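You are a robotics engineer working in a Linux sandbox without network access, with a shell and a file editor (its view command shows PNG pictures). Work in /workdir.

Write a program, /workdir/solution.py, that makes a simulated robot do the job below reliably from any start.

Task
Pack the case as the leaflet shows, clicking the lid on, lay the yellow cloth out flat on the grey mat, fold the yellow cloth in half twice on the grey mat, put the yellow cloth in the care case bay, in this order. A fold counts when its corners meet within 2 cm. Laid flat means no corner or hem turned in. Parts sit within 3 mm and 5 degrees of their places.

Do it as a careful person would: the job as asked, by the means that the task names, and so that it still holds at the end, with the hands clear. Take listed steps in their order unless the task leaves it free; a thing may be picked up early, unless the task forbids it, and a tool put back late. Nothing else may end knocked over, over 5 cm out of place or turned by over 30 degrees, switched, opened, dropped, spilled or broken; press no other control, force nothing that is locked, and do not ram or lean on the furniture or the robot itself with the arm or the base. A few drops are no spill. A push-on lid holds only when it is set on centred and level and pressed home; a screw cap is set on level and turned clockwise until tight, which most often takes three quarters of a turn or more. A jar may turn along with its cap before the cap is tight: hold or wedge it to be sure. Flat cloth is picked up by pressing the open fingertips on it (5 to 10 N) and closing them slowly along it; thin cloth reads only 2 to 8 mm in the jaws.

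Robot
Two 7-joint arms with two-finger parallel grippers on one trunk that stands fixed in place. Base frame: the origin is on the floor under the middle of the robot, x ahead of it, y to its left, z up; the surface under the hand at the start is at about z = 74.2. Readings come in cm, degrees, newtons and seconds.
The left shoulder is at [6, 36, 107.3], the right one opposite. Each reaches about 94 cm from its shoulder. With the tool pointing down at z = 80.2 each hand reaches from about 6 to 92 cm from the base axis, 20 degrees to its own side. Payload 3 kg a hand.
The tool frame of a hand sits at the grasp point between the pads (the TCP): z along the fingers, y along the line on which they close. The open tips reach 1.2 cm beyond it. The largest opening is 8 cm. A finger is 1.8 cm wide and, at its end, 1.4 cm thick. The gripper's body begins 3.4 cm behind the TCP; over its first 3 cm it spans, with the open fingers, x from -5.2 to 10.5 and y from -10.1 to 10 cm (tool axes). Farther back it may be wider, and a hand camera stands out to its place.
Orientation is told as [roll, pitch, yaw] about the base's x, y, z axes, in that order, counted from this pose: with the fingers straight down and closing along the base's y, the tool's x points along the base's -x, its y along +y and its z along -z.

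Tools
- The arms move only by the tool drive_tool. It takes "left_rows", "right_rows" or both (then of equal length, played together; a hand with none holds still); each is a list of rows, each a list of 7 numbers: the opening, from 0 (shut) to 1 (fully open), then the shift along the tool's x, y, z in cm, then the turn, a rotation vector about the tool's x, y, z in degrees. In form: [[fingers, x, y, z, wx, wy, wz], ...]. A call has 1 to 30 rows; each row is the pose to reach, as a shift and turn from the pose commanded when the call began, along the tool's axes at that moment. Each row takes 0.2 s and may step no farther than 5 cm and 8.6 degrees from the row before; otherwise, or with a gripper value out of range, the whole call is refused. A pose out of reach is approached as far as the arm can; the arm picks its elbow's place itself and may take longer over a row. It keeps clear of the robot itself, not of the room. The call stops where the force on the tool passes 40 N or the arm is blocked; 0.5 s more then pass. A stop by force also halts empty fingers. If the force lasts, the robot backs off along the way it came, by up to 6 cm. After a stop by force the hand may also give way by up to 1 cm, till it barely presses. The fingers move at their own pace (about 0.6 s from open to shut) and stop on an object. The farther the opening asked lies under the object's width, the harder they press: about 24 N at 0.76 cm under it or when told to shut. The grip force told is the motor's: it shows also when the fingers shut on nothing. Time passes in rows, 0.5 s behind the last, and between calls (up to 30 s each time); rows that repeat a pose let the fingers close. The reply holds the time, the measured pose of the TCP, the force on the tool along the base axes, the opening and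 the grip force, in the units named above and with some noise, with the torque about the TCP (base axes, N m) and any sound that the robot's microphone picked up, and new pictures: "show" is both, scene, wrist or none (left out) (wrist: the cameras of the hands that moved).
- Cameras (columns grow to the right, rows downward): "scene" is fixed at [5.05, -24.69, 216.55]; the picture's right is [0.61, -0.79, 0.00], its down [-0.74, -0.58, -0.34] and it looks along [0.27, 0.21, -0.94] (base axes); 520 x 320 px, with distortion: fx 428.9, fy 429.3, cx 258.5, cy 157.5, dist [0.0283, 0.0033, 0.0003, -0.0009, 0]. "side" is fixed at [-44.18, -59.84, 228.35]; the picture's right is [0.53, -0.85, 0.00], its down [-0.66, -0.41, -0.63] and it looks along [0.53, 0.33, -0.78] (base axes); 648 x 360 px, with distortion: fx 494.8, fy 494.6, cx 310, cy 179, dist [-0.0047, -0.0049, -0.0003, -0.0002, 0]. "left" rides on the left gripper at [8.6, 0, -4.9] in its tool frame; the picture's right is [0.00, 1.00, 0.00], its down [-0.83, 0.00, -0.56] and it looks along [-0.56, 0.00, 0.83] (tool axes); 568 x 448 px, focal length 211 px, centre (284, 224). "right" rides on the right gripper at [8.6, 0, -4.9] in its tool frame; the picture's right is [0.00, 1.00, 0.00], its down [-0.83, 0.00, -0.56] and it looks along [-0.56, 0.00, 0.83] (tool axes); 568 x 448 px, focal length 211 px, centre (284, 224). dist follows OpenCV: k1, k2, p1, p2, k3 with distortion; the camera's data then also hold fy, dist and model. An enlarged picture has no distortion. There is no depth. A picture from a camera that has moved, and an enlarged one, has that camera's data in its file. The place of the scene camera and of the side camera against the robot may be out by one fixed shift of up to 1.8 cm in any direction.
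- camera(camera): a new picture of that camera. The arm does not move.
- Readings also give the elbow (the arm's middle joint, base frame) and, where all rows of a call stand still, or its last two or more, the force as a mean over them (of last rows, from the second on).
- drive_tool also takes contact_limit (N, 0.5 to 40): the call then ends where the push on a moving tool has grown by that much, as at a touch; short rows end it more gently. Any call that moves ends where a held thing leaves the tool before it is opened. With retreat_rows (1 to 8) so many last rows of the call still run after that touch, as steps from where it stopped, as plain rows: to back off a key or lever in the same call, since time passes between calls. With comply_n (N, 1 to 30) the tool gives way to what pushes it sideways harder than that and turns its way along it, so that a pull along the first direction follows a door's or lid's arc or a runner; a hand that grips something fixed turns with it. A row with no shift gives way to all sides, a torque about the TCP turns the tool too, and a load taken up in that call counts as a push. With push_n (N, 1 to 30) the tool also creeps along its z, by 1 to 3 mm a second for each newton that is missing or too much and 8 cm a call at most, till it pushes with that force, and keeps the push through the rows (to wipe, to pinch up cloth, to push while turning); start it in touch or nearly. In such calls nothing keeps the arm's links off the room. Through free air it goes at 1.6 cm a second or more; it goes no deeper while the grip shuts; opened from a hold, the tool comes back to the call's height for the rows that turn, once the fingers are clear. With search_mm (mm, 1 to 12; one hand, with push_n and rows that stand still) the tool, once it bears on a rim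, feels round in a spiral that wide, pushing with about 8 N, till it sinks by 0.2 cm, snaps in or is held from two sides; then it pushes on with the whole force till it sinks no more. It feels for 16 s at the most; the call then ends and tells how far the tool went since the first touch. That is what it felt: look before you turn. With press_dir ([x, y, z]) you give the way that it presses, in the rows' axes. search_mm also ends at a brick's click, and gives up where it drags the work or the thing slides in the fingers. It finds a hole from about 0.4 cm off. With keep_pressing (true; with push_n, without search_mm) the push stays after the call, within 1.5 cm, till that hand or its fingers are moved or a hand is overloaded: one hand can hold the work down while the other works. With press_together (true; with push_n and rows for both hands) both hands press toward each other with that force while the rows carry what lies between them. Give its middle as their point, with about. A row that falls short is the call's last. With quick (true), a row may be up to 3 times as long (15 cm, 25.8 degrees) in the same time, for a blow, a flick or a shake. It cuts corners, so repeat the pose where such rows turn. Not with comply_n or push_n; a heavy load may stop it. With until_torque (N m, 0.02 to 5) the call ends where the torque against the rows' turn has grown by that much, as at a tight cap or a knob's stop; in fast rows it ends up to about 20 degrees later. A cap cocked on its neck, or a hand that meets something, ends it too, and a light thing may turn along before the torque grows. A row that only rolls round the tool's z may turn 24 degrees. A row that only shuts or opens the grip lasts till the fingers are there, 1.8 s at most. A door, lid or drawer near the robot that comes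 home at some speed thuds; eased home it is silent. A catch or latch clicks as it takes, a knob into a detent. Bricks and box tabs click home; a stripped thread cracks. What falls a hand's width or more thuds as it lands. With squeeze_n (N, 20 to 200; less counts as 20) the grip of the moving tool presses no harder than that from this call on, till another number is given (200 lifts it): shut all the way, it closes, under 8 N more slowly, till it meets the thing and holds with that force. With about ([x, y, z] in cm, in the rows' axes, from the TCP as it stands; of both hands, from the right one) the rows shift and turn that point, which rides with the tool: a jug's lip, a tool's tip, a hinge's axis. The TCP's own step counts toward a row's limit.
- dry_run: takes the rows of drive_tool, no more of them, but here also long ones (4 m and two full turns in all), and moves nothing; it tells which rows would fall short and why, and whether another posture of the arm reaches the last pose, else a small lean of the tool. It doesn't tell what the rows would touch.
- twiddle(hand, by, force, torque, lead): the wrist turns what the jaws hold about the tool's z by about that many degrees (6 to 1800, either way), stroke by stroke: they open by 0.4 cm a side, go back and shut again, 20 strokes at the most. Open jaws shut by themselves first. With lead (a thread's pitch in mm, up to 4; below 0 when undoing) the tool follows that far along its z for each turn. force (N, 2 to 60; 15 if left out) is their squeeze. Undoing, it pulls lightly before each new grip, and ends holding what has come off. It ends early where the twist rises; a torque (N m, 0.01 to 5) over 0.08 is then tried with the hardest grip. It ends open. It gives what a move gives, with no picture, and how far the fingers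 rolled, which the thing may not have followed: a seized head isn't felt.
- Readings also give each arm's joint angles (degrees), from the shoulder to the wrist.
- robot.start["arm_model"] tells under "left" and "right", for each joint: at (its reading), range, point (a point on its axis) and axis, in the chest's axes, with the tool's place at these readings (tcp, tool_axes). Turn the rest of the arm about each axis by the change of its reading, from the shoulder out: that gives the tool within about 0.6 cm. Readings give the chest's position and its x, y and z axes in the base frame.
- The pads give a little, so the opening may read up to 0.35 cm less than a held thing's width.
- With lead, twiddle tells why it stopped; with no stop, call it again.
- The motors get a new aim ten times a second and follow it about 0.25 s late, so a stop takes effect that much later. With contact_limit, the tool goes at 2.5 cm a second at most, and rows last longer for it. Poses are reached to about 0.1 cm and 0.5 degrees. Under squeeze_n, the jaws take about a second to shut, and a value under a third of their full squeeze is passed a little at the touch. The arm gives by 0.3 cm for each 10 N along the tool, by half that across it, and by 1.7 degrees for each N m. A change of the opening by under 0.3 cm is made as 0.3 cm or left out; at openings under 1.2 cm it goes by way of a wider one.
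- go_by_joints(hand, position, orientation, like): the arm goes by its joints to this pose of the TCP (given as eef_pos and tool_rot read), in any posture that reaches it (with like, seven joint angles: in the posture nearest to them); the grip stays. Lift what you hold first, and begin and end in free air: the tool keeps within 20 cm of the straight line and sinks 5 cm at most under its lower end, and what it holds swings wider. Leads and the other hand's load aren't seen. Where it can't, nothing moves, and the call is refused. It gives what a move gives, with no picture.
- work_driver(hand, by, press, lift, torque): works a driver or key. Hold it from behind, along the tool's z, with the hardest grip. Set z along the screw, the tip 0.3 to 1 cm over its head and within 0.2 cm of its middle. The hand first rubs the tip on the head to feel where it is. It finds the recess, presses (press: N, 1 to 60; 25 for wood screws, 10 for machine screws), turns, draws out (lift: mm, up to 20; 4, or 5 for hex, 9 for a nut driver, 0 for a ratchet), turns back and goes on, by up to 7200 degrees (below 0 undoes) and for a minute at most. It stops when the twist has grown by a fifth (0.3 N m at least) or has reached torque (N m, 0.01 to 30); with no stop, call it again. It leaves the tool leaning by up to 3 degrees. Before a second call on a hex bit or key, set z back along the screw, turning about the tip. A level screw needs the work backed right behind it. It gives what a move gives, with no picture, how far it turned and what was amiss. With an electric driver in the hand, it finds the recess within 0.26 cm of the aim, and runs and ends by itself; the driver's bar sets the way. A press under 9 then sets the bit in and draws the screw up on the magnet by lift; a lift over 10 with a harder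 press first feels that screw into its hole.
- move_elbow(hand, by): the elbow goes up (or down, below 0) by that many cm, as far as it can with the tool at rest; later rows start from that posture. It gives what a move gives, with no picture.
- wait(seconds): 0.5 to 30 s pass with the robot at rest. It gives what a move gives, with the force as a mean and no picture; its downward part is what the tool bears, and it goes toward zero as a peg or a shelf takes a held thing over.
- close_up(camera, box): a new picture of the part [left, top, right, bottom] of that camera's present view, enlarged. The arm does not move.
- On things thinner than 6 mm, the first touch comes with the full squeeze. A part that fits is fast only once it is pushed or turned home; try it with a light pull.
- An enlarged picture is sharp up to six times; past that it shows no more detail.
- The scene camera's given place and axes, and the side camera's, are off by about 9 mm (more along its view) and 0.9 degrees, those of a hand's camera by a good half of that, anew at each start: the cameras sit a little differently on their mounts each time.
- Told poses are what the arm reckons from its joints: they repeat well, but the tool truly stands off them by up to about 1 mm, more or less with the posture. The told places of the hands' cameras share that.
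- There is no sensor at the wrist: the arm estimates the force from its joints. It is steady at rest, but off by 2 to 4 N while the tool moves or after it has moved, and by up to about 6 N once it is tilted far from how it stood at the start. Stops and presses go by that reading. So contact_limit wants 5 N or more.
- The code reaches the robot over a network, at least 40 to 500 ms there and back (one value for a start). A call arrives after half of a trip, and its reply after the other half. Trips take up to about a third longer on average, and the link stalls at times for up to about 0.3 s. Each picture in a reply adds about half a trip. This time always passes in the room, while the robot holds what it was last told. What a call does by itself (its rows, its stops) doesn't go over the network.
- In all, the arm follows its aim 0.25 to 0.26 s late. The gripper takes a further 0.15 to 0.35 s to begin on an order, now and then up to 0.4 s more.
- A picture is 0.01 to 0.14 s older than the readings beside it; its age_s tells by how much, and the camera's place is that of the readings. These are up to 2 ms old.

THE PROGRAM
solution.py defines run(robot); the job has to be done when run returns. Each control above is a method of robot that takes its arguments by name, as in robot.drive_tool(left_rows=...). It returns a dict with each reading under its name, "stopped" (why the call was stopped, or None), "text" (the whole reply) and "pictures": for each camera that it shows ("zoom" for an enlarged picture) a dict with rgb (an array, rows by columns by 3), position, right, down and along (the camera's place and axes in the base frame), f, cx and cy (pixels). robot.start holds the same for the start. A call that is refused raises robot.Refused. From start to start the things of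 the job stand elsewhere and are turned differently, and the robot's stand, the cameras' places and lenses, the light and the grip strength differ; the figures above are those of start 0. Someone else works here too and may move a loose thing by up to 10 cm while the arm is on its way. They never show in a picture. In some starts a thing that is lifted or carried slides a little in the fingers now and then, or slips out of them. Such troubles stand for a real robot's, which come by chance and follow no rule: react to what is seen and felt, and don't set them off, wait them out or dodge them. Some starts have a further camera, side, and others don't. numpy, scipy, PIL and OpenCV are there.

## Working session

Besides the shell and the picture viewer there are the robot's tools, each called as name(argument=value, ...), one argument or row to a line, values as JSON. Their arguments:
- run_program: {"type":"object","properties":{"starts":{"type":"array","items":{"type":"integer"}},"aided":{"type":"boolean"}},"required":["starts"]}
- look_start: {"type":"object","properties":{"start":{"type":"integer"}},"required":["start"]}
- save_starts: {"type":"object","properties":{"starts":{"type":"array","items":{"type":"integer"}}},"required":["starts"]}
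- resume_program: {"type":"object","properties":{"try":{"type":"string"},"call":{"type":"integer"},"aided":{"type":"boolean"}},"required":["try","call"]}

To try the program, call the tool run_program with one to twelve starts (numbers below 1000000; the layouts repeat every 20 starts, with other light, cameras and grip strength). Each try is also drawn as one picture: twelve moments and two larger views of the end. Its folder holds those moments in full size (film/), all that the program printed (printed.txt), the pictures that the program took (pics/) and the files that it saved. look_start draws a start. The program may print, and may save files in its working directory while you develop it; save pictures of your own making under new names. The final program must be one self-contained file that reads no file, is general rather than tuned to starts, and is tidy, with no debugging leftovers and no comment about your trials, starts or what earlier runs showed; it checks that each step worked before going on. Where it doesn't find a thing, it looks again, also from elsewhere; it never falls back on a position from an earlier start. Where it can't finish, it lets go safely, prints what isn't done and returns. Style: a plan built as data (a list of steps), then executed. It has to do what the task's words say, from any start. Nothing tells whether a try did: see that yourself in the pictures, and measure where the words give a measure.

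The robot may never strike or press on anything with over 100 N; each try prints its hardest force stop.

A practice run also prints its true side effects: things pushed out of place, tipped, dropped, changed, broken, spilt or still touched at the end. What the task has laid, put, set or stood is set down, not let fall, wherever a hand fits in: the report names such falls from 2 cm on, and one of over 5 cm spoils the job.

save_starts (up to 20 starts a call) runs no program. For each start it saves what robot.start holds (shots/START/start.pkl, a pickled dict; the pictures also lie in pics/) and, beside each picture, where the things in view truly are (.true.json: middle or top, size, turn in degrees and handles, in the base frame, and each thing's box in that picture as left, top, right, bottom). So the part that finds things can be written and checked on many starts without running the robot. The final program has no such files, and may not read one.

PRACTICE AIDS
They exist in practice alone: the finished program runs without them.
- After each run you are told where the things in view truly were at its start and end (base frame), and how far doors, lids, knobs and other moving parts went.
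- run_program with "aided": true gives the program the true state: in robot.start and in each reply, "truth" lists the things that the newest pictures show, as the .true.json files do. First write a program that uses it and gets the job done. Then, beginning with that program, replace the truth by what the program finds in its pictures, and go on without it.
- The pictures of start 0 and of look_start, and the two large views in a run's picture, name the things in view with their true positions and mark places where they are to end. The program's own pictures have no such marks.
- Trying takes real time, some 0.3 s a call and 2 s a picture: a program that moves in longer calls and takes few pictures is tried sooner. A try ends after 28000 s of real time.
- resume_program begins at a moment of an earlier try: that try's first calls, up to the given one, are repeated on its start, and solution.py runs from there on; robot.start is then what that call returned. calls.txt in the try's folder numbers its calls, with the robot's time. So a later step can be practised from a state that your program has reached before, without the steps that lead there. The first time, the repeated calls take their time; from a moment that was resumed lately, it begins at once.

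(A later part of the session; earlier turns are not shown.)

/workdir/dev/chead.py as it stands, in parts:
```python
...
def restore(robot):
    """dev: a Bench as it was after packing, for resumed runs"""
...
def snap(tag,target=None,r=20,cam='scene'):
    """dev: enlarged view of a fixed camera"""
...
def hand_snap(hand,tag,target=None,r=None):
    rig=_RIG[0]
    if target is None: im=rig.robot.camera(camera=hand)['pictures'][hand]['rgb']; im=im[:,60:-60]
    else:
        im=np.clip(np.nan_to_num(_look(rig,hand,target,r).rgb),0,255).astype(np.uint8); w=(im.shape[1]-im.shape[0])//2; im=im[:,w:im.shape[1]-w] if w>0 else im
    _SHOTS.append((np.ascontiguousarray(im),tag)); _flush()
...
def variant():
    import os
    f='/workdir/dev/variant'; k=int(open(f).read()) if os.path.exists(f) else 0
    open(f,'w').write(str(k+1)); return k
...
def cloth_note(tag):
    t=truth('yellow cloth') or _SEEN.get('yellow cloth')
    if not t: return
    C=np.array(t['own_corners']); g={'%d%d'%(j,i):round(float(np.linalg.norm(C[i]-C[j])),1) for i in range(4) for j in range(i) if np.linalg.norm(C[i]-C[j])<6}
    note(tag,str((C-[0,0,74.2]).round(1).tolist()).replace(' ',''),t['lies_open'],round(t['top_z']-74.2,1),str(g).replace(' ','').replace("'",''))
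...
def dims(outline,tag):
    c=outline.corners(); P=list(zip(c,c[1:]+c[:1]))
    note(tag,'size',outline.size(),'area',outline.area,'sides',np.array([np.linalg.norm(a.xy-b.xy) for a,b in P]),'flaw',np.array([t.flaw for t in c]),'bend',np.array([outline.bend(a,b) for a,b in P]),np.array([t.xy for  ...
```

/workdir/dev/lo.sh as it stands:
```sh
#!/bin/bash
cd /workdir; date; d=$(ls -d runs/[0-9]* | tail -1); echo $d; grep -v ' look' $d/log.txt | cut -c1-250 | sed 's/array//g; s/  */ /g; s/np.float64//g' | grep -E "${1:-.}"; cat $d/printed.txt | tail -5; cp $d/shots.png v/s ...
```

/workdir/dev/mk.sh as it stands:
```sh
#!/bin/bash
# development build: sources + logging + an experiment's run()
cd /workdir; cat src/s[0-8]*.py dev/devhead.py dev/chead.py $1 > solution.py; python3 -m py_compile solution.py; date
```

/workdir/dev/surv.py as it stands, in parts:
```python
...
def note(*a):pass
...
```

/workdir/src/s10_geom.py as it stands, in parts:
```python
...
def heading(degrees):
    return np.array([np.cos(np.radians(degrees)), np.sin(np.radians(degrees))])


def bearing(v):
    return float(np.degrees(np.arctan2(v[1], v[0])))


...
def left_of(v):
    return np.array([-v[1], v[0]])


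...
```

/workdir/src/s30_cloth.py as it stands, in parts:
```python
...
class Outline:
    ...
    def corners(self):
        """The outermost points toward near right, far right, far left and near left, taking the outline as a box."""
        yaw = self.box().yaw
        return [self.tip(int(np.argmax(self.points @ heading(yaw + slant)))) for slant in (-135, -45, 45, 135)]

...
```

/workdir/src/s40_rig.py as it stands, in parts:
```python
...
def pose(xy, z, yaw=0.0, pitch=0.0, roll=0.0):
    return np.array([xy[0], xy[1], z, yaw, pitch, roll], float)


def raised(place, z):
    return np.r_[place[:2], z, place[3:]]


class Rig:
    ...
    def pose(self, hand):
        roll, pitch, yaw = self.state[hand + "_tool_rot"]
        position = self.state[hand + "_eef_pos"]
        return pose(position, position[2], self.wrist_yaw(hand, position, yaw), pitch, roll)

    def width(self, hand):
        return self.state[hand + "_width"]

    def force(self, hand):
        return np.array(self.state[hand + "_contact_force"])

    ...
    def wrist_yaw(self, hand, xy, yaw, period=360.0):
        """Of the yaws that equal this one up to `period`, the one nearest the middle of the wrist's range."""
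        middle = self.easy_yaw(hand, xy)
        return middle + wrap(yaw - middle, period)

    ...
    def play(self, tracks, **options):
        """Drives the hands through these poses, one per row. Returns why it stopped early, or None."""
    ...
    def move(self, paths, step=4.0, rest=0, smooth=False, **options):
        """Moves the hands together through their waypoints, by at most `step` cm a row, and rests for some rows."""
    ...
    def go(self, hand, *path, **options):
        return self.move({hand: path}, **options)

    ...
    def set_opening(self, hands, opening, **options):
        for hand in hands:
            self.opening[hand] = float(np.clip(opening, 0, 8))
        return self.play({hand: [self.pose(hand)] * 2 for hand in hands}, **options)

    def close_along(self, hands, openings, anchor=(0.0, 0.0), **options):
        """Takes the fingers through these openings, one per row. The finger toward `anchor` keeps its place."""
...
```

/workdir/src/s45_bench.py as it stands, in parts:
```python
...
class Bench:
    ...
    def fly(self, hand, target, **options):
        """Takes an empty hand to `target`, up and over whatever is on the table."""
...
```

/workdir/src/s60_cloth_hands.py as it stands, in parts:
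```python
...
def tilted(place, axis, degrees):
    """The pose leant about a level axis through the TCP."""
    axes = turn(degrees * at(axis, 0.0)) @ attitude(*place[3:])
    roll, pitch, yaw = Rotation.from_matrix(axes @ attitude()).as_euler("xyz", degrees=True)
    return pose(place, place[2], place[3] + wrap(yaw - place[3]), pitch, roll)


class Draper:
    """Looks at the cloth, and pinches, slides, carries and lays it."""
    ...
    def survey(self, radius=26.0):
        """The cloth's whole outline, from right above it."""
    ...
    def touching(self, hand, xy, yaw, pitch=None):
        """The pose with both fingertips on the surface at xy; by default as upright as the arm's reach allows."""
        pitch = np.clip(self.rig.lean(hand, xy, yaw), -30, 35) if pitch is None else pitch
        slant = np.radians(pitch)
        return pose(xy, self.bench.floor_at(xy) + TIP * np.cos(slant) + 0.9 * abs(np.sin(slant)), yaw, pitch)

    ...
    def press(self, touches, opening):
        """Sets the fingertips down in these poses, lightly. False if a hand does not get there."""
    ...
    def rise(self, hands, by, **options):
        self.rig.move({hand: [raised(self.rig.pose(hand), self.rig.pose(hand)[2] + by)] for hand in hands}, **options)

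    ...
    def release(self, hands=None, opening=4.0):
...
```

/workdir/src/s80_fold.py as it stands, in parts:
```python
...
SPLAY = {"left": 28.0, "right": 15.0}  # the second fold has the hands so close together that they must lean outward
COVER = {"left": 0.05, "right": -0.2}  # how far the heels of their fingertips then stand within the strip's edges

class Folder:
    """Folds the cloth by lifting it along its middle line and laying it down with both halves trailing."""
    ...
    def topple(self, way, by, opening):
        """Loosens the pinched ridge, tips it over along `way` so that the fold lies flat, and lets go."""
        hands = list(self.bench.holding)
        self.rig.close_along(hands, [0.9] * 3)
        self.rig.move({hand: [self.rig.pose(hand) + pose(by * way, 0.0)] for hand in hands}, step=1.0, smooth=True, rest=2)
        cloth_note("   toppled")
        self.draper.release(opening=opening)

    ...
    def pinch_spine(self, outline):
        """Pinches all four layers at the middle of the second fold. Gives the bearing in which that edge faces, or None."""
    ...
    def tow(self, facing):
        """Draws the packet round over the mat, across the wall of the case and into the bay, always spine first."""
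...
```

```bash
cd /workdir; cat src/s45_bench.py dev/devhead.py dev/chead.py dev/full.py
```

```text
# ---------------------------------------------------------------- the job: getting one's bearings

CRUISE = 14.0  # height of the TCP over the table at which an empty hand passes over everything loose


class Bench:
    """What is known about the table, and the moves that all steps share."""

    def __init__(self, robot):
        self.rig = Rig(robot)
        self.table = None
        self.mat = None
        self.case = None
        self.feet = {}     # part -> where its foot stands
        self.lying = {}    # part -> bearing from its top to its foot; `feet` then holds its grasp point
        self.packed = []
        self.holding = set()  # the hands that hold the cloth
        self.heap = np.zeros((0, 2))  # places that the loose cloth covers

    @property
    def mat_top(self):
        return self.table + MAT_THICKNESS

    def floor_at(self, xy, radius=0.0):
        if self.case and (np.abs(self.case.local(xy)) < [CASE_LENGTH / 2, CASE_WIDTH / 2]).all():
            return self.table + (CASE_RACK if self.case.local(xy)[0] > RACK_EDGE else CASE_FLOOR)
        return self.mat_top if np.abs(self.mat.local(xy)).max() < MAT_SIDE / 2 + radius else self.table

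    def case_walls(self):
        """Places, half a cm apart, along the walls of the case and of its bay."""
        along, across = np.arange(-CASE_LENGTH / 2, CASE_LENGTH / 2, 0.5), np.arange(-CASE_WIDTH / 2, CASE_WIDTH / 2, 0.5)
        return np.concatenate([self.case.world(along, side * CASE_WIDTH / 2) for side in (1, -1)]
                              + [self.case.world(a, across) for a in (-CASE_LENGTH / 2, RACK_EDGE, CASE_LENGTH / 2)])

    def seat(self, part):
        """Where the part's foot belongs."""
        if part is LID:
            return self.seat(TIN) + UP * (TIN.height + 0.35 - LID.height)
        return at(self.case.world(HOLE_ROW, HOLES[part][0]), self.table + CASE_FLOOR)

    def hand_for(self, xy):
        return "right" if self.rig.stretch("right", xy) < REACH else "left"

    def rest_pose(self, hand):
        return pose((40, 56 * SIDE[hand]), self.table + 32)

    def fly(self, hand, target, **options):
        """Takes an empty hand to `target`, up and over whatever is on the table."""
        start = self.rig.pose(hand)
        path = [target]
        if np.linalg.norm(start[:2] - target[:2]) > 1.5 or np.abs(start[3:] - target[3:]).max() > 10:
            level = self.table + CRUISE
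            path = [raised(p, level) for p in (start, target) if p[2] < level - 0.3] + path
        stopped = self.rig.go(hand, *path, **options)
        if stopped or self.rig.twisted(hand):
            note("untwist", stopped, self.rig.state[hand + "_joint angles"])
            outward = unit(target[:2] - self.rig.shoulder[hand])
            if (self.rig.shoulder[hand][1] + 48 * outward[1] - self.rig.pose(OTHER[hand])[1]) * SIDE[hand] < 40:
                outward = heading(10 * SIDE[hand])
            neutral = pose(self.rig.shoulder[hand] + 48 * outward, self.table + 30, target[3])
            self.rig.go(hand, raised(self.rig.pose(hand), neutral[2]), neutral)
            self.rig.unwind(hand, neutral)
            stopped = self.rig.go(hand, raised(target, max(target[2], self.table + CRUISE)), target, **options)
        return not stopped

    def park(self, hand):
        rest = self.rest_pose(hand)
        for _ in range(3):
            start = self.rig.pose(hand)
            if np.linalg.norm(start[:3] - rest[:3]) > 2:
                self.rig.go(hand, raised(start, max(start[2], self.table + CRUISE)), rest)

    def give_room(self, hand, xy):
        """Parks the other hand if it is free and near the place that this one is going to."""
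        other = OTHER[hand]
        if other not in self.holding and (self.rig.pose(other)[1] - xy[1]) * SIDE[other] < 55:
            self.park(other)

    def view(self, hand, target, distance, yaw, pitch, radius, straight_down=False):
        """A picture of `target` from the given distance and direction, or from as near to that as the hand reaches."""
        place = self.rig.viewpoint(target, distance, yaw, pitch, straight_down)
        outward = place[:2] + WRIST * np.sin(np.radians(pitch)) * heading(yaw) - self.rig.shoulder[hand]
        length = np.linalg.norm(outward)
        place[:2] += unit(outward) * (np.clip(length, NEAREST + 1, REACH - 2) - length)
        self.give_room(hand, place)
        self.fly(hand, place, rest=1)
        return self.rig.look(hand, target, radius)

    def get_bearings(self, table_guess=74.0):
        """Finds the mat, feels its height, calibrates both hand cameras on it and finds the case."""
        rig = self.rig
        self.table = table_guess
        rig.move({"left": [self.rest_pose("left")], "right": [pose((55, -24), self.table + 34, 0, 25)]}, rest=1)
        for xy in ((55, -24), (50, -5), (62, -14), (45, -38)):
            rig.go("right", pose(xy, self.table + 34, 0, 25), rest=1)
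            survey = rig.look("right")
            self.mat = find_mat(survey, self.mat_top)
            if self.mat:
                break
        else:
            raise Trouble("the grey mat was not found")
        self.feel_mat()
        for hand in reversed(HANDS):
            self.calibrate_camera(hand)
        self.mat = find_mat(survey.remount(rig.mount["right"]), self.mat_top) or self.mat

    def feel_mat(self):
        rig = self.rig
        spot = self.mat.world(-6.0, -4.0)
        self.fly("right", pose(spot, self.mat_top + TIP + 3))
        for _ in range(4):
            rig.lower("right", self.mat_top + TIP - 3, step=0.2, limit=6.0)
            touch = rig.pose("right")
            rig.play({"right": [touch] * 4}, push_n=5)
            if rig.force("right")[2] > 2:
                break
        else:
            raise Trouble("the mat was not felt")
        self.table = rig.pose("right")[2] - TIP - MAT_THICKNESS

    def calibrate_camera(self, hand):
        rig = self.rig
        target = at(self.mat.world(-3.0, 4.0 * SIDE[hand]), self.mat_top)
        views = [(34, 0, 26), (25, 25, 8), (25, -100, 12), (32, -70, 20), (28, -35, 30), (22, -50, 0)]
        pictures = []
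        for distance, yaw, pitch in views:
            pictures.append(self.view(hand, target, distance, yaw * SIDE[hand], pitch, 17))
            if len(pictures) >= 4:
                mount, error = calibrate(pictures, self.mat, self.mat_top)
                if error < 0.05 and np.abs(mount).max() < 3:
                    rig.mount[hand] = mount
                    shown = Grid(target, 12, 1).view(pictures[0], self.mat_top)
                    rig.grey[hand] = np.nanmedian(shown.reshape(-1, 3), 0)
                    return
        raise Trouble(f"the {hand} camera could not be calibrated on the mat")

    def locate_case(self):
        for ahead, left, yaw in ((-3, -24, 0), (0, -34, 20), (-8, -14, -20)):
            target = at(self.mat.world(ahead, left), self.table)
            case = find_case(self.view("right", target, 44, yaw, 22, 40), self.table)
            if case is None:
                continue
            row = at(case.world(HOLE_ROW, 0.0), self.table + CASE_RACK)
            if self.refit_case(self.view("right", row, 26, case.yaw, 22, 12), case, 2.0):
                return
        raise Trouble("the case was not found")

    def refit_case(self, picture, case, shift, standing=(), focus=0.0):
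        """Takes the exact place of the case from its empty holes, if it lies within `shift` of `case`."""
        empty = [part for part in HOLES if part not in self.packed]
        if shift:
            case, _ = find_holes(picture, case, self.table, empty, shift, 4.5 if len(empty) > 1 else 0)
        case = fit_case(picture, case, self.table, empty, standing, focus)
        note("case", case, shift, "err", case and case.origin - where("pine care case")[:2])
        if case:
            self.case = case
            self.feet.update({part: self.seat(part) for part in self.packed})
        return bool(case)

    def follow_case(self):
        """Looks whether the packed case has been shifted, and takes its new place if so."""
        picture = self.view("right", at(self.case.origin, self.table), 43, 0, 18, 30, straight_down=True)
        case = find_case_outline(picture, self.table, self.case.yaw + np.arange(-16, 16.1, 2))
        note("follow case", case, self.case)
        if case and np.linalg.norm(case.origin - self.case.origin) > 1.5:
            self.case = case
            self.feet.update({part: self.seat(part) for part in self.packed})

    def let_go(self):
        """Sets down whatever the hands still hold, and takes them clear of everything."""
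        rig = self.rig
        for hand in HANDS:
            if rig.opening[hand] < rig.width(hand) - 0.1:
                rig.lower(hand, self.floor_at(rig.pose(hand)[:2]) + TIP + 1.0, step=0.5)
                rig.set_opening([hand], rig.width(hand) + 2.0)
        self.holding.clear()
        for hand in HANDS:
            self.park(hand)

import pickle, time
_T0=time.time(); _LOG=open('log.txt','w'); _RIG=[]
np.set_printoptions(precision=2,suppress=True,linewidth=200)
def note(*a):
    t=_RIG[0].state['clock'] if _RIG else 0
    print('%6.1f %4d'%(t,time.time()-_T0),*[round(float(x),2) if isinstance(x,(float,np.floating)) else (repr(x) if isinstance(x,str) and '\n' in x else x) for x in a],file=_LOG,flush=True)
_look=Rig.look; _N=[0]
def _keep(self,hand,*a,**k):
    p=_look(self,hand,*a,**k); _N[0]+=1
    q=Picture.__new__(Picture); q.__dict__.update(p.__dict__); d=dict(q.__dict__); d['rgb']=d['rgb'].astype(np.float16)
    d.update(hand=hand,pose=self.pose(hand),width=self.width(hand),clock=self.state['clock'],truth=self.state.get('truth'))
    pickle.dump(d,open('look%03d.pkl'%_N[0],'wb')); note('   look',_N[0],hand)
    return p
Rig.look=_keep
_init=Rig.__init__
def _i(self,robot):
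    if 'arm_model' not in robot.start: robot.start['arm_model']={h:{'point':[0,np.array([6,36*SIDE[h],0])]} for h in HANDS}
    _init(self,robot); _RIG[:]=[self]
Rig.__init__=_i
def truth(name):
    for t in _RIG[0].state.get('truth') or []:
        if t['name']==name: return t
_SEEN={}
def where(name):
    t=truth(name) or _SEEN.get(name)
    if not t: return np.full(3,np.nan)
    return np.array(t.get('centre') or t.get('top'),float)
def inhand(hand,part):
    r=_RIG[0]; p=r.pose(hand); tool=attitude(*p[3:]); t=truth(part.name)
    if not t: return None
    return 'true',(where(part.name)-p[:3])@tool-[0,0,part.grip-part.height/2],{k:v for k,v in t.items() if k in('tilt',)}
_play=Rig.play
def _p(self,tracks,**o):
    r=_play(self,tracks,**o)
    for t in self.state.get('truth') or []: _SEEN[t['name']]=t
    for l in self.state['text'].split('\n'):
        if l.startswith('heard'): note('   ',l,[k for k in self.state if 'hear' in k or 'sound' in k])
    if r and ('changed by as much' not in r or max(np.linalg.norm(self.force(h)) for h in HANDS)>30): note('    STOP',r[:110],self.state.get(r))
    return r
Rig.play=_p

_ca=Rig.close_along
def _c(self,*a,**k):
    _ca(self,*a,**k)
    if self.state['stopped']: note('    STOP close',self.state['stopped'][:110])
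Rig.close_along=_c
import glob
def restore(robot):
    """dev: a Bench as it was after packing, for resumed runs"""
    bench=Bench(robot); rig=bench.rig
    t=robot.camera(camera='scene')['truth']; T={x['name']:x for x in t}
    key=np.array(T['yellow cloth']['centre'][:2]); m=np.array((T['grey mat'].get('top') or T['grey mat']['centre'])[:2])
    best=None
    for f in glob.glob('/workdir/runs/0*/bench.pkl'):
        d=pickle.load(open(f,'rb')); run=f.split('/')[-2]
        if TRY and run!=TRY: continue
        e=np.linalg.norm(d['mat']['origin']-m)
        if best is None or e<best[0]: best=(e,d,run)
    d=best[1]; bench.table=d['table']; bench.mat=Frame(**d['mat']); bench.case=Frame(**d['case']); rig.mount=d['mount']; rig.grey=d['grey']
    bench.packed=list(PARTS); bench.feet={p:bench.seat(p) for p in PARTS}
    for h in HANDS: rig.opening[h]=0. if rig.state[h+'_grasp_force']>5 else rig.width(h)
    bench.holding={h for h in HANDS if rig.opening[h]==0 and rig.width(h)>.08}
    note('restored',best[2],bench.mat); return bench
def cloth_truth(tag=None):
    t=truth('yellow cloth') or _SEEN.get('yellow cloth')
    if not t: return np.full((4,3),np.nan)
    if tag: note(tag,np.array(t['own_corners']).tolist(),'open',t['lies_open'],'top',t['top_z'])
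    return np.array(t['own_corners'])
_SHOTS=[]
def _flush():
    n=len(_SHOTS); cols=4; S=320; M=np.zeros((-(-n//cols)*S,cols*S,3),np.uint8)
    for k,(im,tag) in enumerate(_SHOTS):
        im=cv2.resize(im,(S,S),interpolation=cv2.INTER_AREA); cv2.putText(im,'%d %s'%(k,tag),(3,14),0,0.5,(0,255,255),1); M[k//cols*S:k//cols*S+S,k%cols*S:k%cols*S+S]=im
    cv2.imwrite('shots.png',M[:,:,::-1])
def show_top(picture,centre,tag,half=21,z=74.3,marks=()):
    g=Grid(centre,half,320/2/half); im=np.ascontiguousarray(np.clip(np.nan_to_num(g.view(picture,z)),0,255).astype(np.uint8)[::-1,::-1])
    def px(xy): return tuple(int(round(v)) for v in (g.size-1-g.cells(xy))[::-1])
    for k,c in enumerate(cloth_truth()):
        if np.isfinite(c).all():
            u=px(picture.on_plane(picture.pixels(c),z)); cv2.circle(im,u,3,(255,0,0),1); cv2.putText(im,str(k),(u[0]+4,u[1]),0,0.4,(255,0,0),1)
    for m in marks: cv2.drawMarker(im,px(m),(0,0,255),cv2.MARKER_CROSS,8,1)
    _SHOTS.append((im,tag)); _flush()
def snap(tag,target=None,r=20,cam='scene'):
    """dev: enlarged view of a fixed camera"""
    rig=_RIG[0]; robot=rig.robot
    if cam not in _CAM: _CAM[cam]=robot.camera(camera=cam)['pictures'][cam]
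    p=_CAM[cam]; target=np.array(target if target is not None else (truth('yellow cloth') or _SEEN['yellow cloth'])['centre'],float)
    d=target-np.array(p['position']); z=d@p['along']; u=np.array([p['cx']+p['f']*(d@p['right'])/z,p['cy']+p['f']*(d@p['down'])/z]); k=r*p['f']/z
    H,W=p['rgb'].shape[:2]; u=np.clip(u,k,np.array([W,H])-k)
    o=robot.close_up(camera=cam,box=[int(u[0]-k),int(u[1]-k),int(u[0]+k),int(u[1]+k)])
    _SHOTS.append((np.ascontiguousarray(o['pictures']['zoom']['rgb']),tag)); _flush()
_CAM={}
def hand_snap(hand,tag,target=None,r=None):
    rig=_RIG[0]
    if target is None: im=rig.robot.camera(camera=hand)['pictures'][hand]['rgb']; im=im[:,60:-60]
    else:
        im=np.clip(np.nan_to_num(_look(rig,hand,target,r).rgb),0,255).astype(np.uint8); w=(im.shape[1]-im.shape[0])//2; im=im[:,w:im.shape[1]-w] if w>0 else im
    _SHOTS.append((np.ascontiguousarray(im),tag)); _flush()
TRY=None
Picture.hide_=Picture.hide
def raw_snap(hand,*a,**k):
    Picture.hide=lambda *a:None
    try: _hs(hand,*a,**k)
    finally: Picture.hide=Picture.hide_
_hs=hand_snap; hand_snap=raw_snap
def variant():
    import os
    f='/workdir/dev/variant'; k=int(open(f).read()) if os.path.exists(f) else 0
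    open(f,'w').write(str(k+1)); return k
def lean_place(dr,h,xy,z,yaw,tilt=None):
    p=dr.place(h,xy,z,yaw)
    return p if tilt is None else tilted(pose(xy,z,yaw),np.array(tilt,float))
def touch2(dr,P,extra=0.):
    rig=dr.rig; T=dr.bench.mat_top; top=T+12
    lift={h:TIP*np.cos(np.radians(np.hypot(*P[h][4:])))+.9*abs(np.sin(np.radians(np.hypot(*P[h][4:]))))*.6 for h in P}
    r=through(rig,{h:raised(rig.pose(h),max(top,rig.pose(h)[2])) for h in P},{h:raised(P[h],top) for h in P},{h:raised(P[h],T+lift[h]+2) for h in P},{h:raised(P[h],T+lift[h]+.45+extra) for h in P},step=4,rest=1)
    rig.play({h:[rig.pose(h)]*5 for h in P},push_n=4); return r,{h:(round(float(rig.pose(h)[2]-T-lift[h]),2),round(rig.force(h)[2])) for h in P}
def pinch2(dr,spots,opening=5.,push=8,rate=1.5,lift=1.0,tag='',shift=None):
    """spots: hand -> (xy, yaw[, tilt]); both at once"""
    bench,rig=dr.bench,dr.rig; T=bench.mat_top
    for h in spots: rig.opening[h]=opening
    P={h:lean_place(dr,h,m[0],T+TIP,*m[1:]) for h,m in spots.items()}
    r,z=touch2(dr,P)
    if tag:
        for h in P: hand_snap(h,h+' touch',rig.pose(h)[:3]-[0,0,1],4.5)
    O=[*np.linspace(opening,0,2+int(rate*opening)),0,0,0,0]
    for h in P: rig.opening[h]=0
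    def row(h,o):
        s=np.zeros(3) if not shift else at(shift[h],0.)@attitude(*rig.pose(h)[3:])*(1-o/opening)
        return [float(o)/8,*s.tolist(),0.,0.,0.]
    rig.state=rig.robot.drive_tool(**{h+'_rows':[row(h,o) for o in O] for h in P},push_n=push); w=[rig.width(h) for h in P]; st=rig.state['stopped']
    rig.play({h:[rig.pose(h)]*2 for h in P})
    rig.move({h:[raised(rig.pose(h),rig.pose(h)[2]+lift)] for h in P},step=1,rest=2)
    note('pinch2',tag,r,z,st,w,'->',[rig.width(h) for h in P]); return all(rig.width(h)>.09 for h in P)
def shifted(dr,base,d,z,keep=False):
    return {h:(np.r_[p[:2]+d,z,p[3:]] if keep else dr.place(h,p[:2]+d,z,p[3])) for h,p in base.items()}
def nudge(dr,h,xy,yaw,d,opening=5.,tilt=None,push=5,tag=''):
    rig=dr.rig; T=dr.bench.mat_top; rig.opening[h]=opening
    r,z=touch2(dr,{h:lean_place(dr,h,xy,T+TIP,yaw,tilt)})
    p=rig.pose(h); r=rig.go(h,np.r_[p[:2]+d,p[2:]],step=.5,rest=1,push_n=push)
    rig.go(h,raised(rig.pose(h),T+6),step=2.,rest=1); note('nudge',z,r); return gaps('nudged '+tag)
def cloth_note(tag):
    t=truth('yellow cloth') or _SEEN.get('yellow cloth')
    if not t: return
    C=np.array(t['own_corners']); g={'%d%d'%(j,i):round(float(np.linalg.norm(C[i]-C[j])),1) for i in range(4) for j in range(i) if np.linalg.norm(C[i]-C[j])<6}
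    note(tag,str((C-[0,0,74.2]).round(1).tolist()).replace(' ',''),t['lies_open'],round(t['top_z']-74.2,1),str(g).replace(' ','').replace("'",''))
def true_corner(xy):
    C=cloth_truth(); d=np.linalg.norm(C[:,:2]-xy,axis=1); return 'true %d %.1f'%(np.argmin(d),d.min()) if np.isfinite(d).all() else ''
def shown(picture,outline):
    ext=np.abs(outline.points-outline.centre).max()
    show_top(picture,outline.centre,'%d'%_RIG[0].state['clock'],11 if ext<10 else 21 if ext<19 else 26,marks=[t.xy for t in outline.tips()])
def dims(outline,tag):
    c=outline.corners(); P=list(zip(c,c[1:]+c[:1]))
    note(tag,'size',outline.size(),'area',outline.area,'sides',np.array([np.linalg.norm(a.xy-b.xy) for a,b in P]),'flaw',np.array([t.flaw for t in c]),'bend',np.array([outline.bend(a,b) for a,b in P]),np.array([t.xy for t in c]).round(1).tolist()); cloth_note(tag)
CAP=[1e9]
def dev_step(bench,step):
    if step.goal.endswith('brush'):
        pickle.dump({'table':bench.table,'mat':bench.mat.__dict__,'case':bench.case.__dict__,'mount':bench.rig.mount,'grey':bench.rig.grey},open('bench.pkl','wb'))
        note('PACKED'); CAP[0]=bench.rig.state['clock']+LIMIT
    elif 'cloth' in step.goal: cloth_note('STATE')
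    if 'flat' in step.goal: note('FLAT size'); CAP[0]=max(CAP[0],bench.rig.state['clock']+300)
_fin=Spreader.finish
def _f(self):
    if self.rig.state['clock']>CAP[0] or self.rig.state['clock']>HARD: raise Trouble('time cap')
    return _fin(self)
Spreader.finish=_f
LIMIT=600; HARD=1400
```

```bash
cd /workdir; sed -i 's/"right": -0.2}/"right": 0.1}/' src/s80_fold.py; grep -n COVER src/s80_fold.py | head -2; grep -v ' look' runs/087_start22/log.txt | tail -22 | cut -c1-220; cat dev/stow_corner.txt | head -60; ls runs | tail -22; for d in runs/08[0-3]_*; do echo $d $(grep -c 'DONE fold the cloth in half again' $d/log.txt) $(sed -n '/DONE fold the cloth in half again/,$p' $d/log.txt | grep 'pinch \[' | head -3 | sed 's/.*pinch//'); done 2>/dev/null | grep -v ' 0$'
```

```text
5:COVER = {"left": 0.05, "right": 0.1}  # how far the heels of their fingertips then stand within the strip's edges
110:                touches[hand] = draper.touching(hand, edge + (COVER[hand] + heel) * way, bearing(way), -SPLAY[hand])
 621.2 1013 restored 083_start22 Frame(origin=array([51.13, -8.42]), yaw=0.0)
 636.2 1024       line 6.66 0.78
 636.2 1024    bared 0.00 0.78 [[36.4,1.3,0.4],[36.7,1.7,0.1],[66.0,1.7,0.1],[65.3,1.2,0.8]] 0.52 1.1 {01:0.6,23:1.1}
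 658.6 1042 press ('l', array([ 51.03,   1.51, -90.46, -28.  ]), array([ 0.06, -0.19,  0.15]), np.float64(5.2)) ('r', array([ 50.81, -12.09,  91.32, -15.  ]), array([-0.07,  0.  ,  0.16]), np.float64(2.2))
 666.9 1077 pinch [('left', 0.34), ('right', 0.25)]
 666.9 1077    pinched [[38.1,1.8,0.4],[38.8,2.2,0.1],[63.9,1.3,0.1],[63.6,0.7,0.7]] 0.45 2.8 {01:0.9,23:0.9}
 673.3 1107    hung [[35.3,2.6,4.3],[37.3,3.2,4.0],[37.8,3.5,3.7],[38.9,2.9,4.3]] 0.07 18.7 {01:2.1,02:2.7,12:0.7,03:3.6,13:1.7,23:1.4}
 677.8 1132    laid [[42.8,3.2,0.7],[42.9,3.2,0.2],[43.0,3.4,0.2],[43.8,3.4,0.1]] 0.23 3.3 {01:0.5,02:0.6,12:0.2,03:1.2,13:0.9,23:0.8}
 683.5 1154    toppled [[43.9,3.6,0.7],[44.0,3.6,0.2],[44.1,3.8,0.2],[44.8,3.6,0.1]] 0.25 2.8 {01:0.5,02:0.6,12:0.2,03:1.1,13:0.8,23:0.7}
 694.5 1169 measure size [15.25 14.94] area 223.96 sides [14.47 14.59 14.48 14.42] flaw [0.23 0.45 0.3  0.4 ] bend [0.23 0.41 0.25 0.28] [[43.6, -10.6], [58.1, -11.1], [58.6, 3.5], [44.2, 3.8]]
 694.5 1169 measure [[43.9,3.6,0.7],[44.0,3.6,0.2],[44.1,3.8,0.2],[44.8,3.6,0.1]] 0.26 1.6 {01:0.5,02:0.6,12:0.2,03:1.1,13:0.8,23:0.7}
 694.5 1169    excess [0.55 0.24] 0.98
 708.5 1191    squared [[45.2,2.2,0.9],[45.3,2.1,0.2],[45.5,2.6,0.2],[46.1,2.6,0.1]] 0.27 0.9 {01:0.7,02:0.9,12:0.5,03:1.3,13:0.9,23:0.6}
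 714.5 1199 measure size [15.4 14.8] area 219.56 sides [14.13 14.21 14.38 14.36] flaw [0.32 0.37 0.24 0.41] bend [0.12 0.39 0.47 0.45] [[45.1, -11.9], [59.2, -11.9], [59.8, 2.3], [45.4, 2.4]]
 714.5 1199 measure [[45.2,2.2,0.9],[45.3,2.1,0.2],[45.5,2.6,0.2],[46.1,2.6,0.1]] 0.27 0.9 {01:0.7,02:0.9,12:0.5,03:1.3,13:0.9,23:0.6}
 714.5 1199    excess [0.7 0.1] 0.96
 714.5 1199 PACKET
 723.7 1217 press ('r', array([58.51, -4.78, 86.69,  0.  ]), array([ 0.05, -0.05,  0.18]), np.float64(4.1))
 731.6 1254 pinch [('right', 0.28)]
 731.6 1254    pinched [[47.3,4.0,0.7],[45.5,2.8,0.3],[45.5,2.9,0.2],[46.0,2.7,0.1]] 0.23 4.4 {01:2.2,02:2.2,12:0.1,03:1.9,13:0.5,23:0.5}
    def stow(self, outline):
        """Takes the packet by its four free corners and lays it into the bay, the same way up."""
        draper, bench, rig = self.draper, self.bench, self.rig
        box = outline.box()
        outward = heading(box.yaw + 135)
        near = box.local(outline.points[np.linalg.norm(outline.points - outline.corners()[3].xy, axis=1) < 6.0])
        corner = box.world(near[:, 0].min(), near[:, 1].max())
        depth = TUNE["depth"]
        if not draper.pinch({"right": draper.touching("right", corner - depth * outward, bearing(outward))}, min(8.0, 2 * depth + 2.4), TUNE["push"]):
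            return False
        hand_snap("right", "held", rig.pose("right")[:3], 8)
        way = heading(bench.case.yaw + 135)
        end = bench.case.world(BAY_MIDDLE - CLOTH_SIDE / 4, CLOTH_SIDE / 4) - depth * way

        def station(short, height):
            return {"right": draper.aloft("right", end - short * way, height + 0.4, bearing(way) % 360)}

        start = rig.pose("right")
        draper.last_seen = bench.case.world(BAY_MIDDLE, 0.0)
        length = CLOTH_SIDE / np.sqrt(2) - depth
        if not draper.carry({"right": draper.aloft("right", start[:2] - 5 * outward, 12.0, start[3])},
                            {"right": draper.aloft("right", start[:2] - 10 * outward, length + 9, start[3])}, station(length - 2, length + 9)):
            return False
        cloth_note("   aloft"); snap("aloft", rig.pose("right")[:3] - [0, 0, 10], 16)
        if not draper.drape(station, length, TUNE["tow"]):
            return False
        cloth_note("   laid")
        hand_snap("right", "laid", rig.pose("right")[:3], 8)
        draper.release(opening=4.0)
        return True
083_start30
083_start31
083_start34
083_start37
083_start45
083_start58
084_start11
084_start12
084_start17
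084_start18
084_start3
084_start5
085_start10
085_start11
085_start17
085_start18
085_start3
086_start12
086_start17
086_start18
087_start22
088_start22
runs/083_start22 1 [('right', 0.0)] [('left', 0.22)] [('left', 0.19)]
runs/083_start24 1 [('right', 0.37)]
runs/083_start26 1 [('right', 0.46)]
runs/083_start30 1 [('right', 0.18)] [('left', 0.0)] [('left', 0.0)]
runs/083_start34 1 [('right', 0.43)]
runs/083_start45 1 [('right', 0.2)]
```

```bash
cd /workdir; cat > dev/e3.py <<'EOF'
TRY='083_start22'
VARS=[dict(opening=3.5,inset=1.25,tilt=-3,push=5,anchor=1),
      dict(opening=2.8,inset=0.9,tilt=-3,push=5,anchor=1),
      dict(opening=3.5,inset=1.25,tilt=-3,push=12,anchor=1),
      dict(opening=3.5,inset=1.25,tilt=-8,push=6,anchor=1),
      ]
def run(robot):
    k=variant(); V=VARS[k%len(VARS)]
    bench=restore(robot); dr=Draper(bench); f=Folder(dr); rig=bench.rig; dr.last_seen=bench.mat.origin+[0,3]
    note('VARIANT',k,V)
    outline=dr.survey(14); cloth_note('start')
    _, far_right, far_left, _ = (corner.xy for corner in outline.corners())
    edge, inward = outline.edge((far_right + far_left) / 2)
    touch = dr.touching("right", edge + V['inset'] * inward, rig.wrist_yaw("right", edge, bearing(inward) - 90))
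    touch=tilted(touch, left_of(inward), V['tilt']); o=V['opening']; anchor=inward*V['anchor']
    S=lambda tag:(hand_snap('right',tag,rig.pose('right')[:3]-[0,0,.6],4.5),cloth_note('  '+tag),note('     w',rig.width('right'),rig.pose('right'),rig.force('right')))
    dr.press({'right':touch},o); S('pressed')
    mid=(o+1.3)/2
    rig.close_along(['right'],[*np.linspace(o,mid,4),mid],anchor,push_n=V['push']); S('half')
    rig.close_along(['right'],[*np.linspace(mid,1.3,4),1.3,1.3],anchor,push_n=V['push']); S('1.3')
    rig.opening['right']=0.
    rig.move({'right':[rig.pose('right')+pose(0.45*anchor,0.12)]},rest=4); S('shut')
    dr.rise(['right'],0.8,step=1.,rest=2); bench.holding={'right'}; S('lifted'); snap('lifted',r=12)
    if rig.width('right')>0.1:
        f.tow(bearing(-inward)); dims(dr.survey(14),'END')
EOF
echo 0 > dev/variant; dev/mk.sh dev/e3.py
```

```text
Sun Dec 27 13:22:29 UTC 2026
```

resume_program(
  try="087_start22",
  call=335,
  aided=true,
)

```text
start 22: the program ran to its end; ended at 766 s after 28 calls; force stops 0; side effects: none; picture: runs/089_start22/film.png
truly, at the start (base frame, cm): polish bottle middle [33.0, 26.7, 78.4], turned -7.0 degrees; wax tin middle [34.6, 38.3, 75.8], turned -123.0 degrees; rouge stick middle [49.3, 21.5, 77.0], turned -122.0 degrees; wax brush middle [46.2, 16.4, 77.8], turned -159.0 degrees; red lid middle [36.5, 18.2, 74.6], turned -36.0 degrees; yellow cloth middle [63.2, 24.0, 75.8], its own corners [[60.5, 36.4, 74.1], [61.2, 26.9, 74.1], [71.1, 18.2, 74.1], [72.2, 18.9, 74.1]], 23% lying open; grey mat top [51.0, -8.5, 74.2], turned -90.0 degrees; care case bay top [44.1, -41.0, 74.6], turned -90.0 degrees; pine care case middle [48.0, -41.0, 75.7], turned -90.0 degrees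; leaflet middle [83.3, -40.1, 87.3], turned -98.0 degrees
truly, at the end (base frame, cm): polish bottle middle [58.1, -32.4, 78.9], turned -7.0 degrees; wax tin middle [58.0, -39.0, 76.4], turned 16.0 degrees; rouge stick middle [58.0, -45.0, 77.6], turned -123.0 degrees; wax brush middle [58.0, -49.9, 78.4], turned 172.0 degrees; red lid middle [58.0, -39.0, 77.9], turned -136.0 degrees; yellow cloth middle [44.7, -41.6, 74.9], its own corners [[53.7, -38.0, 75.2], [50.9, -34.1, 74.9], [51.1, -34.1, 74.8], [50.8, -34.1, 74.7]], 29% lying open; grey mat top [51.0, -8.5, 74.2], turned -90.0 degrees; care case bay top [44.1, -41.0, 74.6], turned -90.0 degrees; pine care case middle [48.0, -41.0, 75.7], turned -90.0 degrees; leaflet middle [83.3, -40.1, 87.3], turned -98.0 degrees
```

```bash
cd /workdir; dev/lo.sh
```

```text
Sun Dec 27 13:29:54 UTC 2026
runs/089_start22
 714.7 228 restored 083_start22 Frame(origin=([51.13, -8.42]), yaw=0.0)
 714.7 228 VARIANT 0 {'opening': 3.5, 'inset': 1.25, 'tilt': -3, 'push': 5, 'anchor': 1}
 716.3 231 start [[45.2,2.2,0.9],[45.3,2.1,0.2],[45.5,2.6,0.2],[46.1,2.6,0.1]] 0.27 0.9 {01:0.7,02:0.9,12:0.5,03:1.3,13:0.9,23:0.6}
 725.4 248 press ('r', ([58.56, -4.74, 86.86, 0. ]), ([ 0.05, -0.01, 0.19]), (4.1))
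 725.4 250 pressed [[45.2,2.3,0.9],[45.3,2.1,0.2],[45.5,2.6,0.2],[46.1,2.6,0.1]] 0.27 1.0 {01:0.7,02:0.8,12:0.5,03:1.2,13:0.9,23:0.6}
 725.4 250 w 3.53 [58.61 -4.75 75.6 86.7 0. 2.8 ] [-0.6 -0.1 4.1]
 727.4 260 half [[45.6,2.5,0.9],[45.3,2.2,0.2],[45.5,2.6,0.2],[46.1,2.6,0.1]] 0.26 1.1 {01:0.8,02:0.7,12:0.4,03:0.9,13:0.9,23:0.6}
 727.4 260 w 2.48 [58.19 -4.7 75.63 86.7 -0.1 2.8 ] [1.8 0.5 3.3]
 729.6 270 1.3 [[47.3,4.2,0.7],[45.3,2.8,0.3],[45.2,3.1,0.2],[45.8,2.9,0.1]] 0.26 3.2 {01:2.5,02:2.4,12:0.3,03:2.1,13:0.5,23:0.6}
 729.6 270 w 1.43 [57.6 -4.67 75.74 86.8 0. 2.8 ] [0.4 0. 4.7]
 732.3 283 shut [[47.5,4.4,0.7],[45.1,2.9,0.3],[45.0,3.2,0.2],[45.6,3.0,0.1]] 0.25 4.4 {01:2.9,02:2.8,12:0.3,03:2.4,13:0.5,23:0.6}
 732.3 283 w 0.78 [57.22 -4.66 76.16 86.8 -0.1 2.7 ] [ 0.8 -2.1 12.1]
 733.9 290 lifted [[47.7,4.5,0.7],[45.2,2.9,0.3],[45.0,3.2,0.2],[45.6,3.0,0.1]] 0.24 4.5 {01:3.0,02:3.0,12:0.4,03:2.6,13:0.5,23:0.6}
 733.9 290 w 0.31 [57. -4.65 76.45 86.8 -0.2 2.8 ] [0.1 0.2 2.9]
 741.7 324 towed [[71.3,-12.3,0.6],[71.9,-8.3,0.0],[72.2,-8.2,-0.1],[71.7,-8.1,-0.1]] 0.25 4.1 {01:4.1,02:4.3,12:0.3,03:4.3,13:0.3,23:0.5}
 747.0 348 towed [[55.5,-18.4,0.6],[54.3,-14.6,0.3],[54.5,-14.4,0.2],[54.1,-14.5,0.1]] 0.24 5.8 {01:4.0,02:4.1,12:0.3,03:4.2,13:0.3,23:0.4}
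 751.9 370 towed [[53.9,-36.8,0.9],[51.3,-32.7,0.7],[51.6,-32.7,0.6],[51.2,-32.8,0.5]] 0.25 4.5 {01:4.9,02:4.7,12:0.3,03:4.8,13:0.2,23:0.4}
 756.1 385 toppled [[53.7,-38.1,1.0],[50.9,-34.1,0.7],[51.1,-34.1,0.6],[50.8,-34.1,0.5]] 0.26 4.6 {01:4.9,02:4.8,12:0.2,03:5.0,13:0.2,23:0.3}
 765.8 408 END size [17.33 16.37] area 241.27 sides [13.95 16.1 14.34 14.48] flaw [0.34 0.84 1.85 0.28] bend [0.76 2.84 0.23 0.28] [[37.1, -48.7], [50.9, -50.2], [51.1, -34.1], [36.8, -34.3]]
 765.8 408 END [[53.7,-38.0,1.0],[50.9,-34.1,0.7],[51.1,-34.1,0.6],[50.8,-34.1,0.5]] 0.29 2.4 {01:4.8,02:4.7,12:0.2,03:4.9,13:0.2,23:0.3}
```

View /workdir/v/s.png

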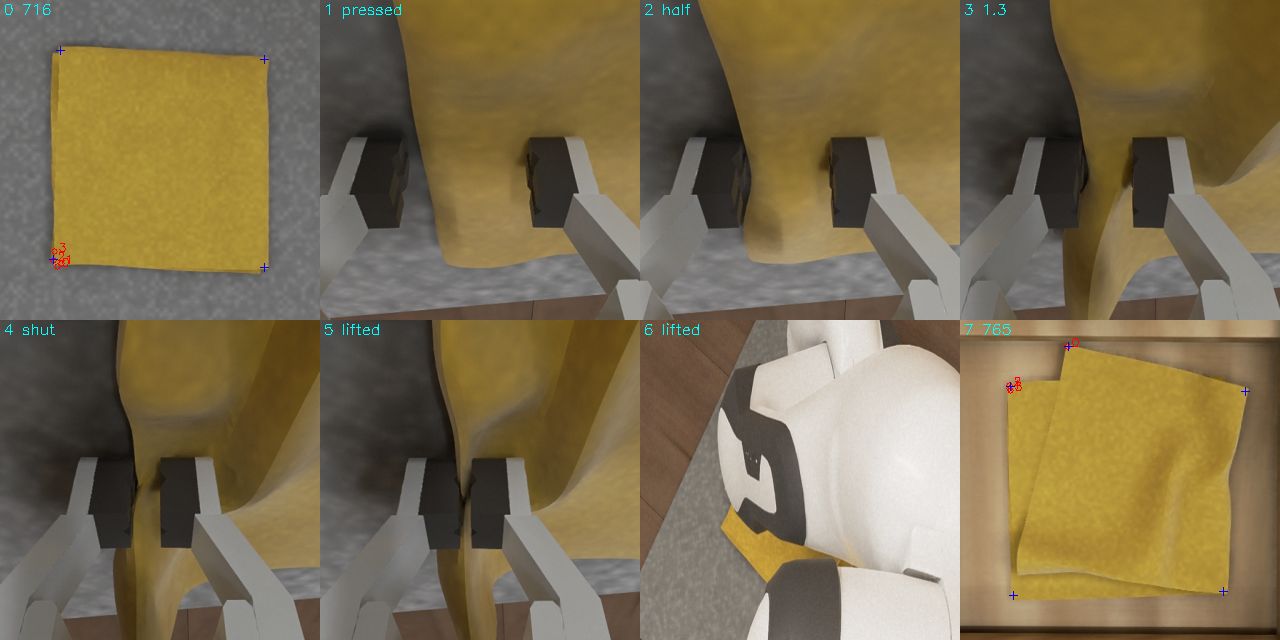

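```bash
cd /workdir; cat > dev/e4.py <<'EOF'
TRY='083_start22'
def run(robot):
    k=variant()
    bench=restore(robot); dr=Draper(bench); f=Folder(dr); rig=bench.rig; dr.last_seen=bench.mat.origin+[0,3]
    note('VARIANT',k,rig.pose('left'),rig.pose('right'))
    S=lambda tag:(hand_snap('right',tag,rig.pose('right')[:3]-[0,0,.6],4.5),cloth_note('  '+tag),note('     w',rig.width('right'),rig.pose('right'),rig.force('right')))
    ridge=(rig.pose('left')+rig.pose('right'))[:2]/2
    if k==0: dr.release(opening=3.0)
    else: f.topple(heading(0),2.1,4.0)
    outline=dr.survey(14); dims(outline,'start'); snap('released',r=12,cam='side' if 0 else 'scene')
    _, far_right, far_left, _ = (corner.xy for corner in outline.corners())
    edge, inward = outline.edge((far_right + far_left) / 2); note('edge',edge,ridge)
    yaw=rig.wrist_yaw("right", edge, bearing(inward) - 90)
    if k==0:
        o=4.0; rig.opening['right']=o
        p=pose(ridge,bench.mat_top+2.0,yaw)
        bench.fly('right',raised(p,bench.mat_top+7),rest=1); S('above')
        rig.go('right',p,step=1.,rest=1); S('down')
        rig.close_along(['right'],[*np.linspace(o,1.3,5),1.3]); S('1.3')
        rig.set_opening(['right'],0.); rig.play({'right':[rig.pose('right')]*4}); S('shut')
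        bench.holding={'right'}
    else:
        f.pinch_spine(outline); S('held')
    if rig.width('right')>0.1:
        f.tow(bearing(-inward)); dims(dr.survey(14),'END')
EOF
echo 0 > dev/variant; dev/mk.sh dev/e4.py
```

```text
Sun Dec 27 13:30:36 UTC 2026
```

resume_program(
  try="087_start22",
  call=319,
  aided=true,
)

```text
start 22: the program ran to its end; ended at 705 s after 17 calls; force stops 0; side effects: care cloth is still touched; picture: runs/090_start22/film.png
truly, at the start (base frame, cm): polish bottle middle [33.0, 26.7, 78.4], turned -7.0 degrees; wax tin middle [34.6, 38.3, 75.8], turned -123.0 degrees; rouge stick middle [49.3, 21.5, 77.0], turned -122.0 degrees; wax brush middle [46.2, 16.4, 77.8], turned -159.0 degrees; red lid middle [36.5, 18.2, 74.6], turned -36.0 degrees; yellow cloth middle [63.2, 24.0, 75.8], its own corners [[60.5, 36.4, 74.1], [61.2, 26.9, 74.1], [71.1, 18.2, 74.1], [72.2, 18.9, 74.1]], 23% lying open; grey mat top [51.0, -8.5, 74.2], turned -90.0 degrees; care case bay top [44.1, -41.0, 74.6], turned -90.0 degrees; pine care case middle [48.0, -41.0, 75.7], turned -90.0 degrees; leaflet middle [83.3, -40.1, 87.3], turned -98.0 degrees
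truly, at the end (base frame, cm): polish bottle middle [58.1, -32.4, 78.9], turned -7.0 degrees; wax tin middle [58.0, -39.0, 76.4], turned 16.0 degrees; rouge stick middle [58.0, -45.0, 77.6], turned -123.0 degrees; wax brush middle [58.0, -49.9, 78.4], turned 172.0 degrees; red lid middle [58.0, -39.0, 77.9], turned -136.0 degrees; yellow cloth middle [50.0, -3.5, 74.5], its own corners [[43.0, 3.3, 74.9], [42.9, 3.2, 74.5], [43.0, 3.4, 74.4], [43.9, 3.4, 74.3]], 27% lying open; grey mat top [51.0, -8.5, 74.2], turned -90.0 degrees; care case bay top [44.1, -41.0, 74.6], turned -90.0 degrees; pine care case middle [48.0, -41.0, 75.7], turned -90.0 degrees
```

```bash
cd /workdir; dev/lo.sh
```

```text
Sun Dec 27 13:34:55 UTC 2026
runs/090_start22
 677.8 146 restored 083_start22 Frame(origin=([51.13, -8.42]), yaw=0.0)
 677.8 146 VARIANT 0 [ 55.25 3.11 76.84 -90. -28.3 0.1 ] [ 55.12 -10.01 76.56 89.6 -15.3 0. ]
 691.0 171 start size [15.18 15. ] area 221.48 sides [14.21 14.61 14.48 14.42] flaw [0.28 0.79 0.47 0.33] bend [0.23 0.48 0.26 0.2 ] [[42.9, -10.9], [57.1, -11.0], [57.5, 3.6], [43.0, 3.5]]
 691.0 171 start [[42.8,3.3,0.7],[42.9,3.2,0.3],[43.0,3.4,0.2],[43.9,3.4,0.1]] 0.26 1.7 {01:0.4,02:0.5,12:0.2,03:1.3,13:1.0,23:0.9}
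 691.0 173 edge [57.66 -3.71] [55.19 -3.45]
 695.9 178 above [[42.8,3.3,0.7],[42.9,3.2,0.3],[43.0,3.4,0.2],[43.9,3.4,0.1]] 0.26 1.7 {01:0.4,02:0.5,12:0.2,03:1.3,13:1.0,23:0.9}
 695.9 178 w 3.97 [55.1 -3.39 81.27 88.2 -0.1 0.1 ] [ 0.2 0.1 -1. ]
 698.3 184 down [[43.0,3.3,0.7],[42.9,3.2,0.3],[43.0,3.4,0.2],[43.9,3.4,0.1]] 0.27 1.4 {01:0.4,02:0.5,12:0.2,03:1.1,13:1.0,23:0.9}
 698.3 184 w 3.97 [55.12 -3.47 76.21 88.2 -0.1 0.1 ] [ 0.8 -0.1 0.4]
 701.1 195 1.3 [[43.0,3.3,0.7],[42.9,3.2,0.3],[43.0,3.4,0.2],[43.9,3.4,0.1]] 0.27 1.4 {01:0.4,02:0.5,12:0.2,03:1.1,13:1.0,23:0.9}
 701.1 195 w 1.27 [55.13 -3.48 76.22 88.2 -0.1 0.1 ] [ 0.8 -0.1 0.3]
 704.5 209 shut [[43.0,3.3,0.7],[42.9,3.2,0.3],[43.0,3.4,0.2],[43.9,3.4,0.1]] 0.27 1.5 {01:0.4,02:0.5,12:0.2,03:1.1,13:1.0,23:0.9}
 704.5 209 w 0.0 [55.13 -3.48 76.22 88.2 -0.1 0.1 ] [0.8 0. 0.3]
```

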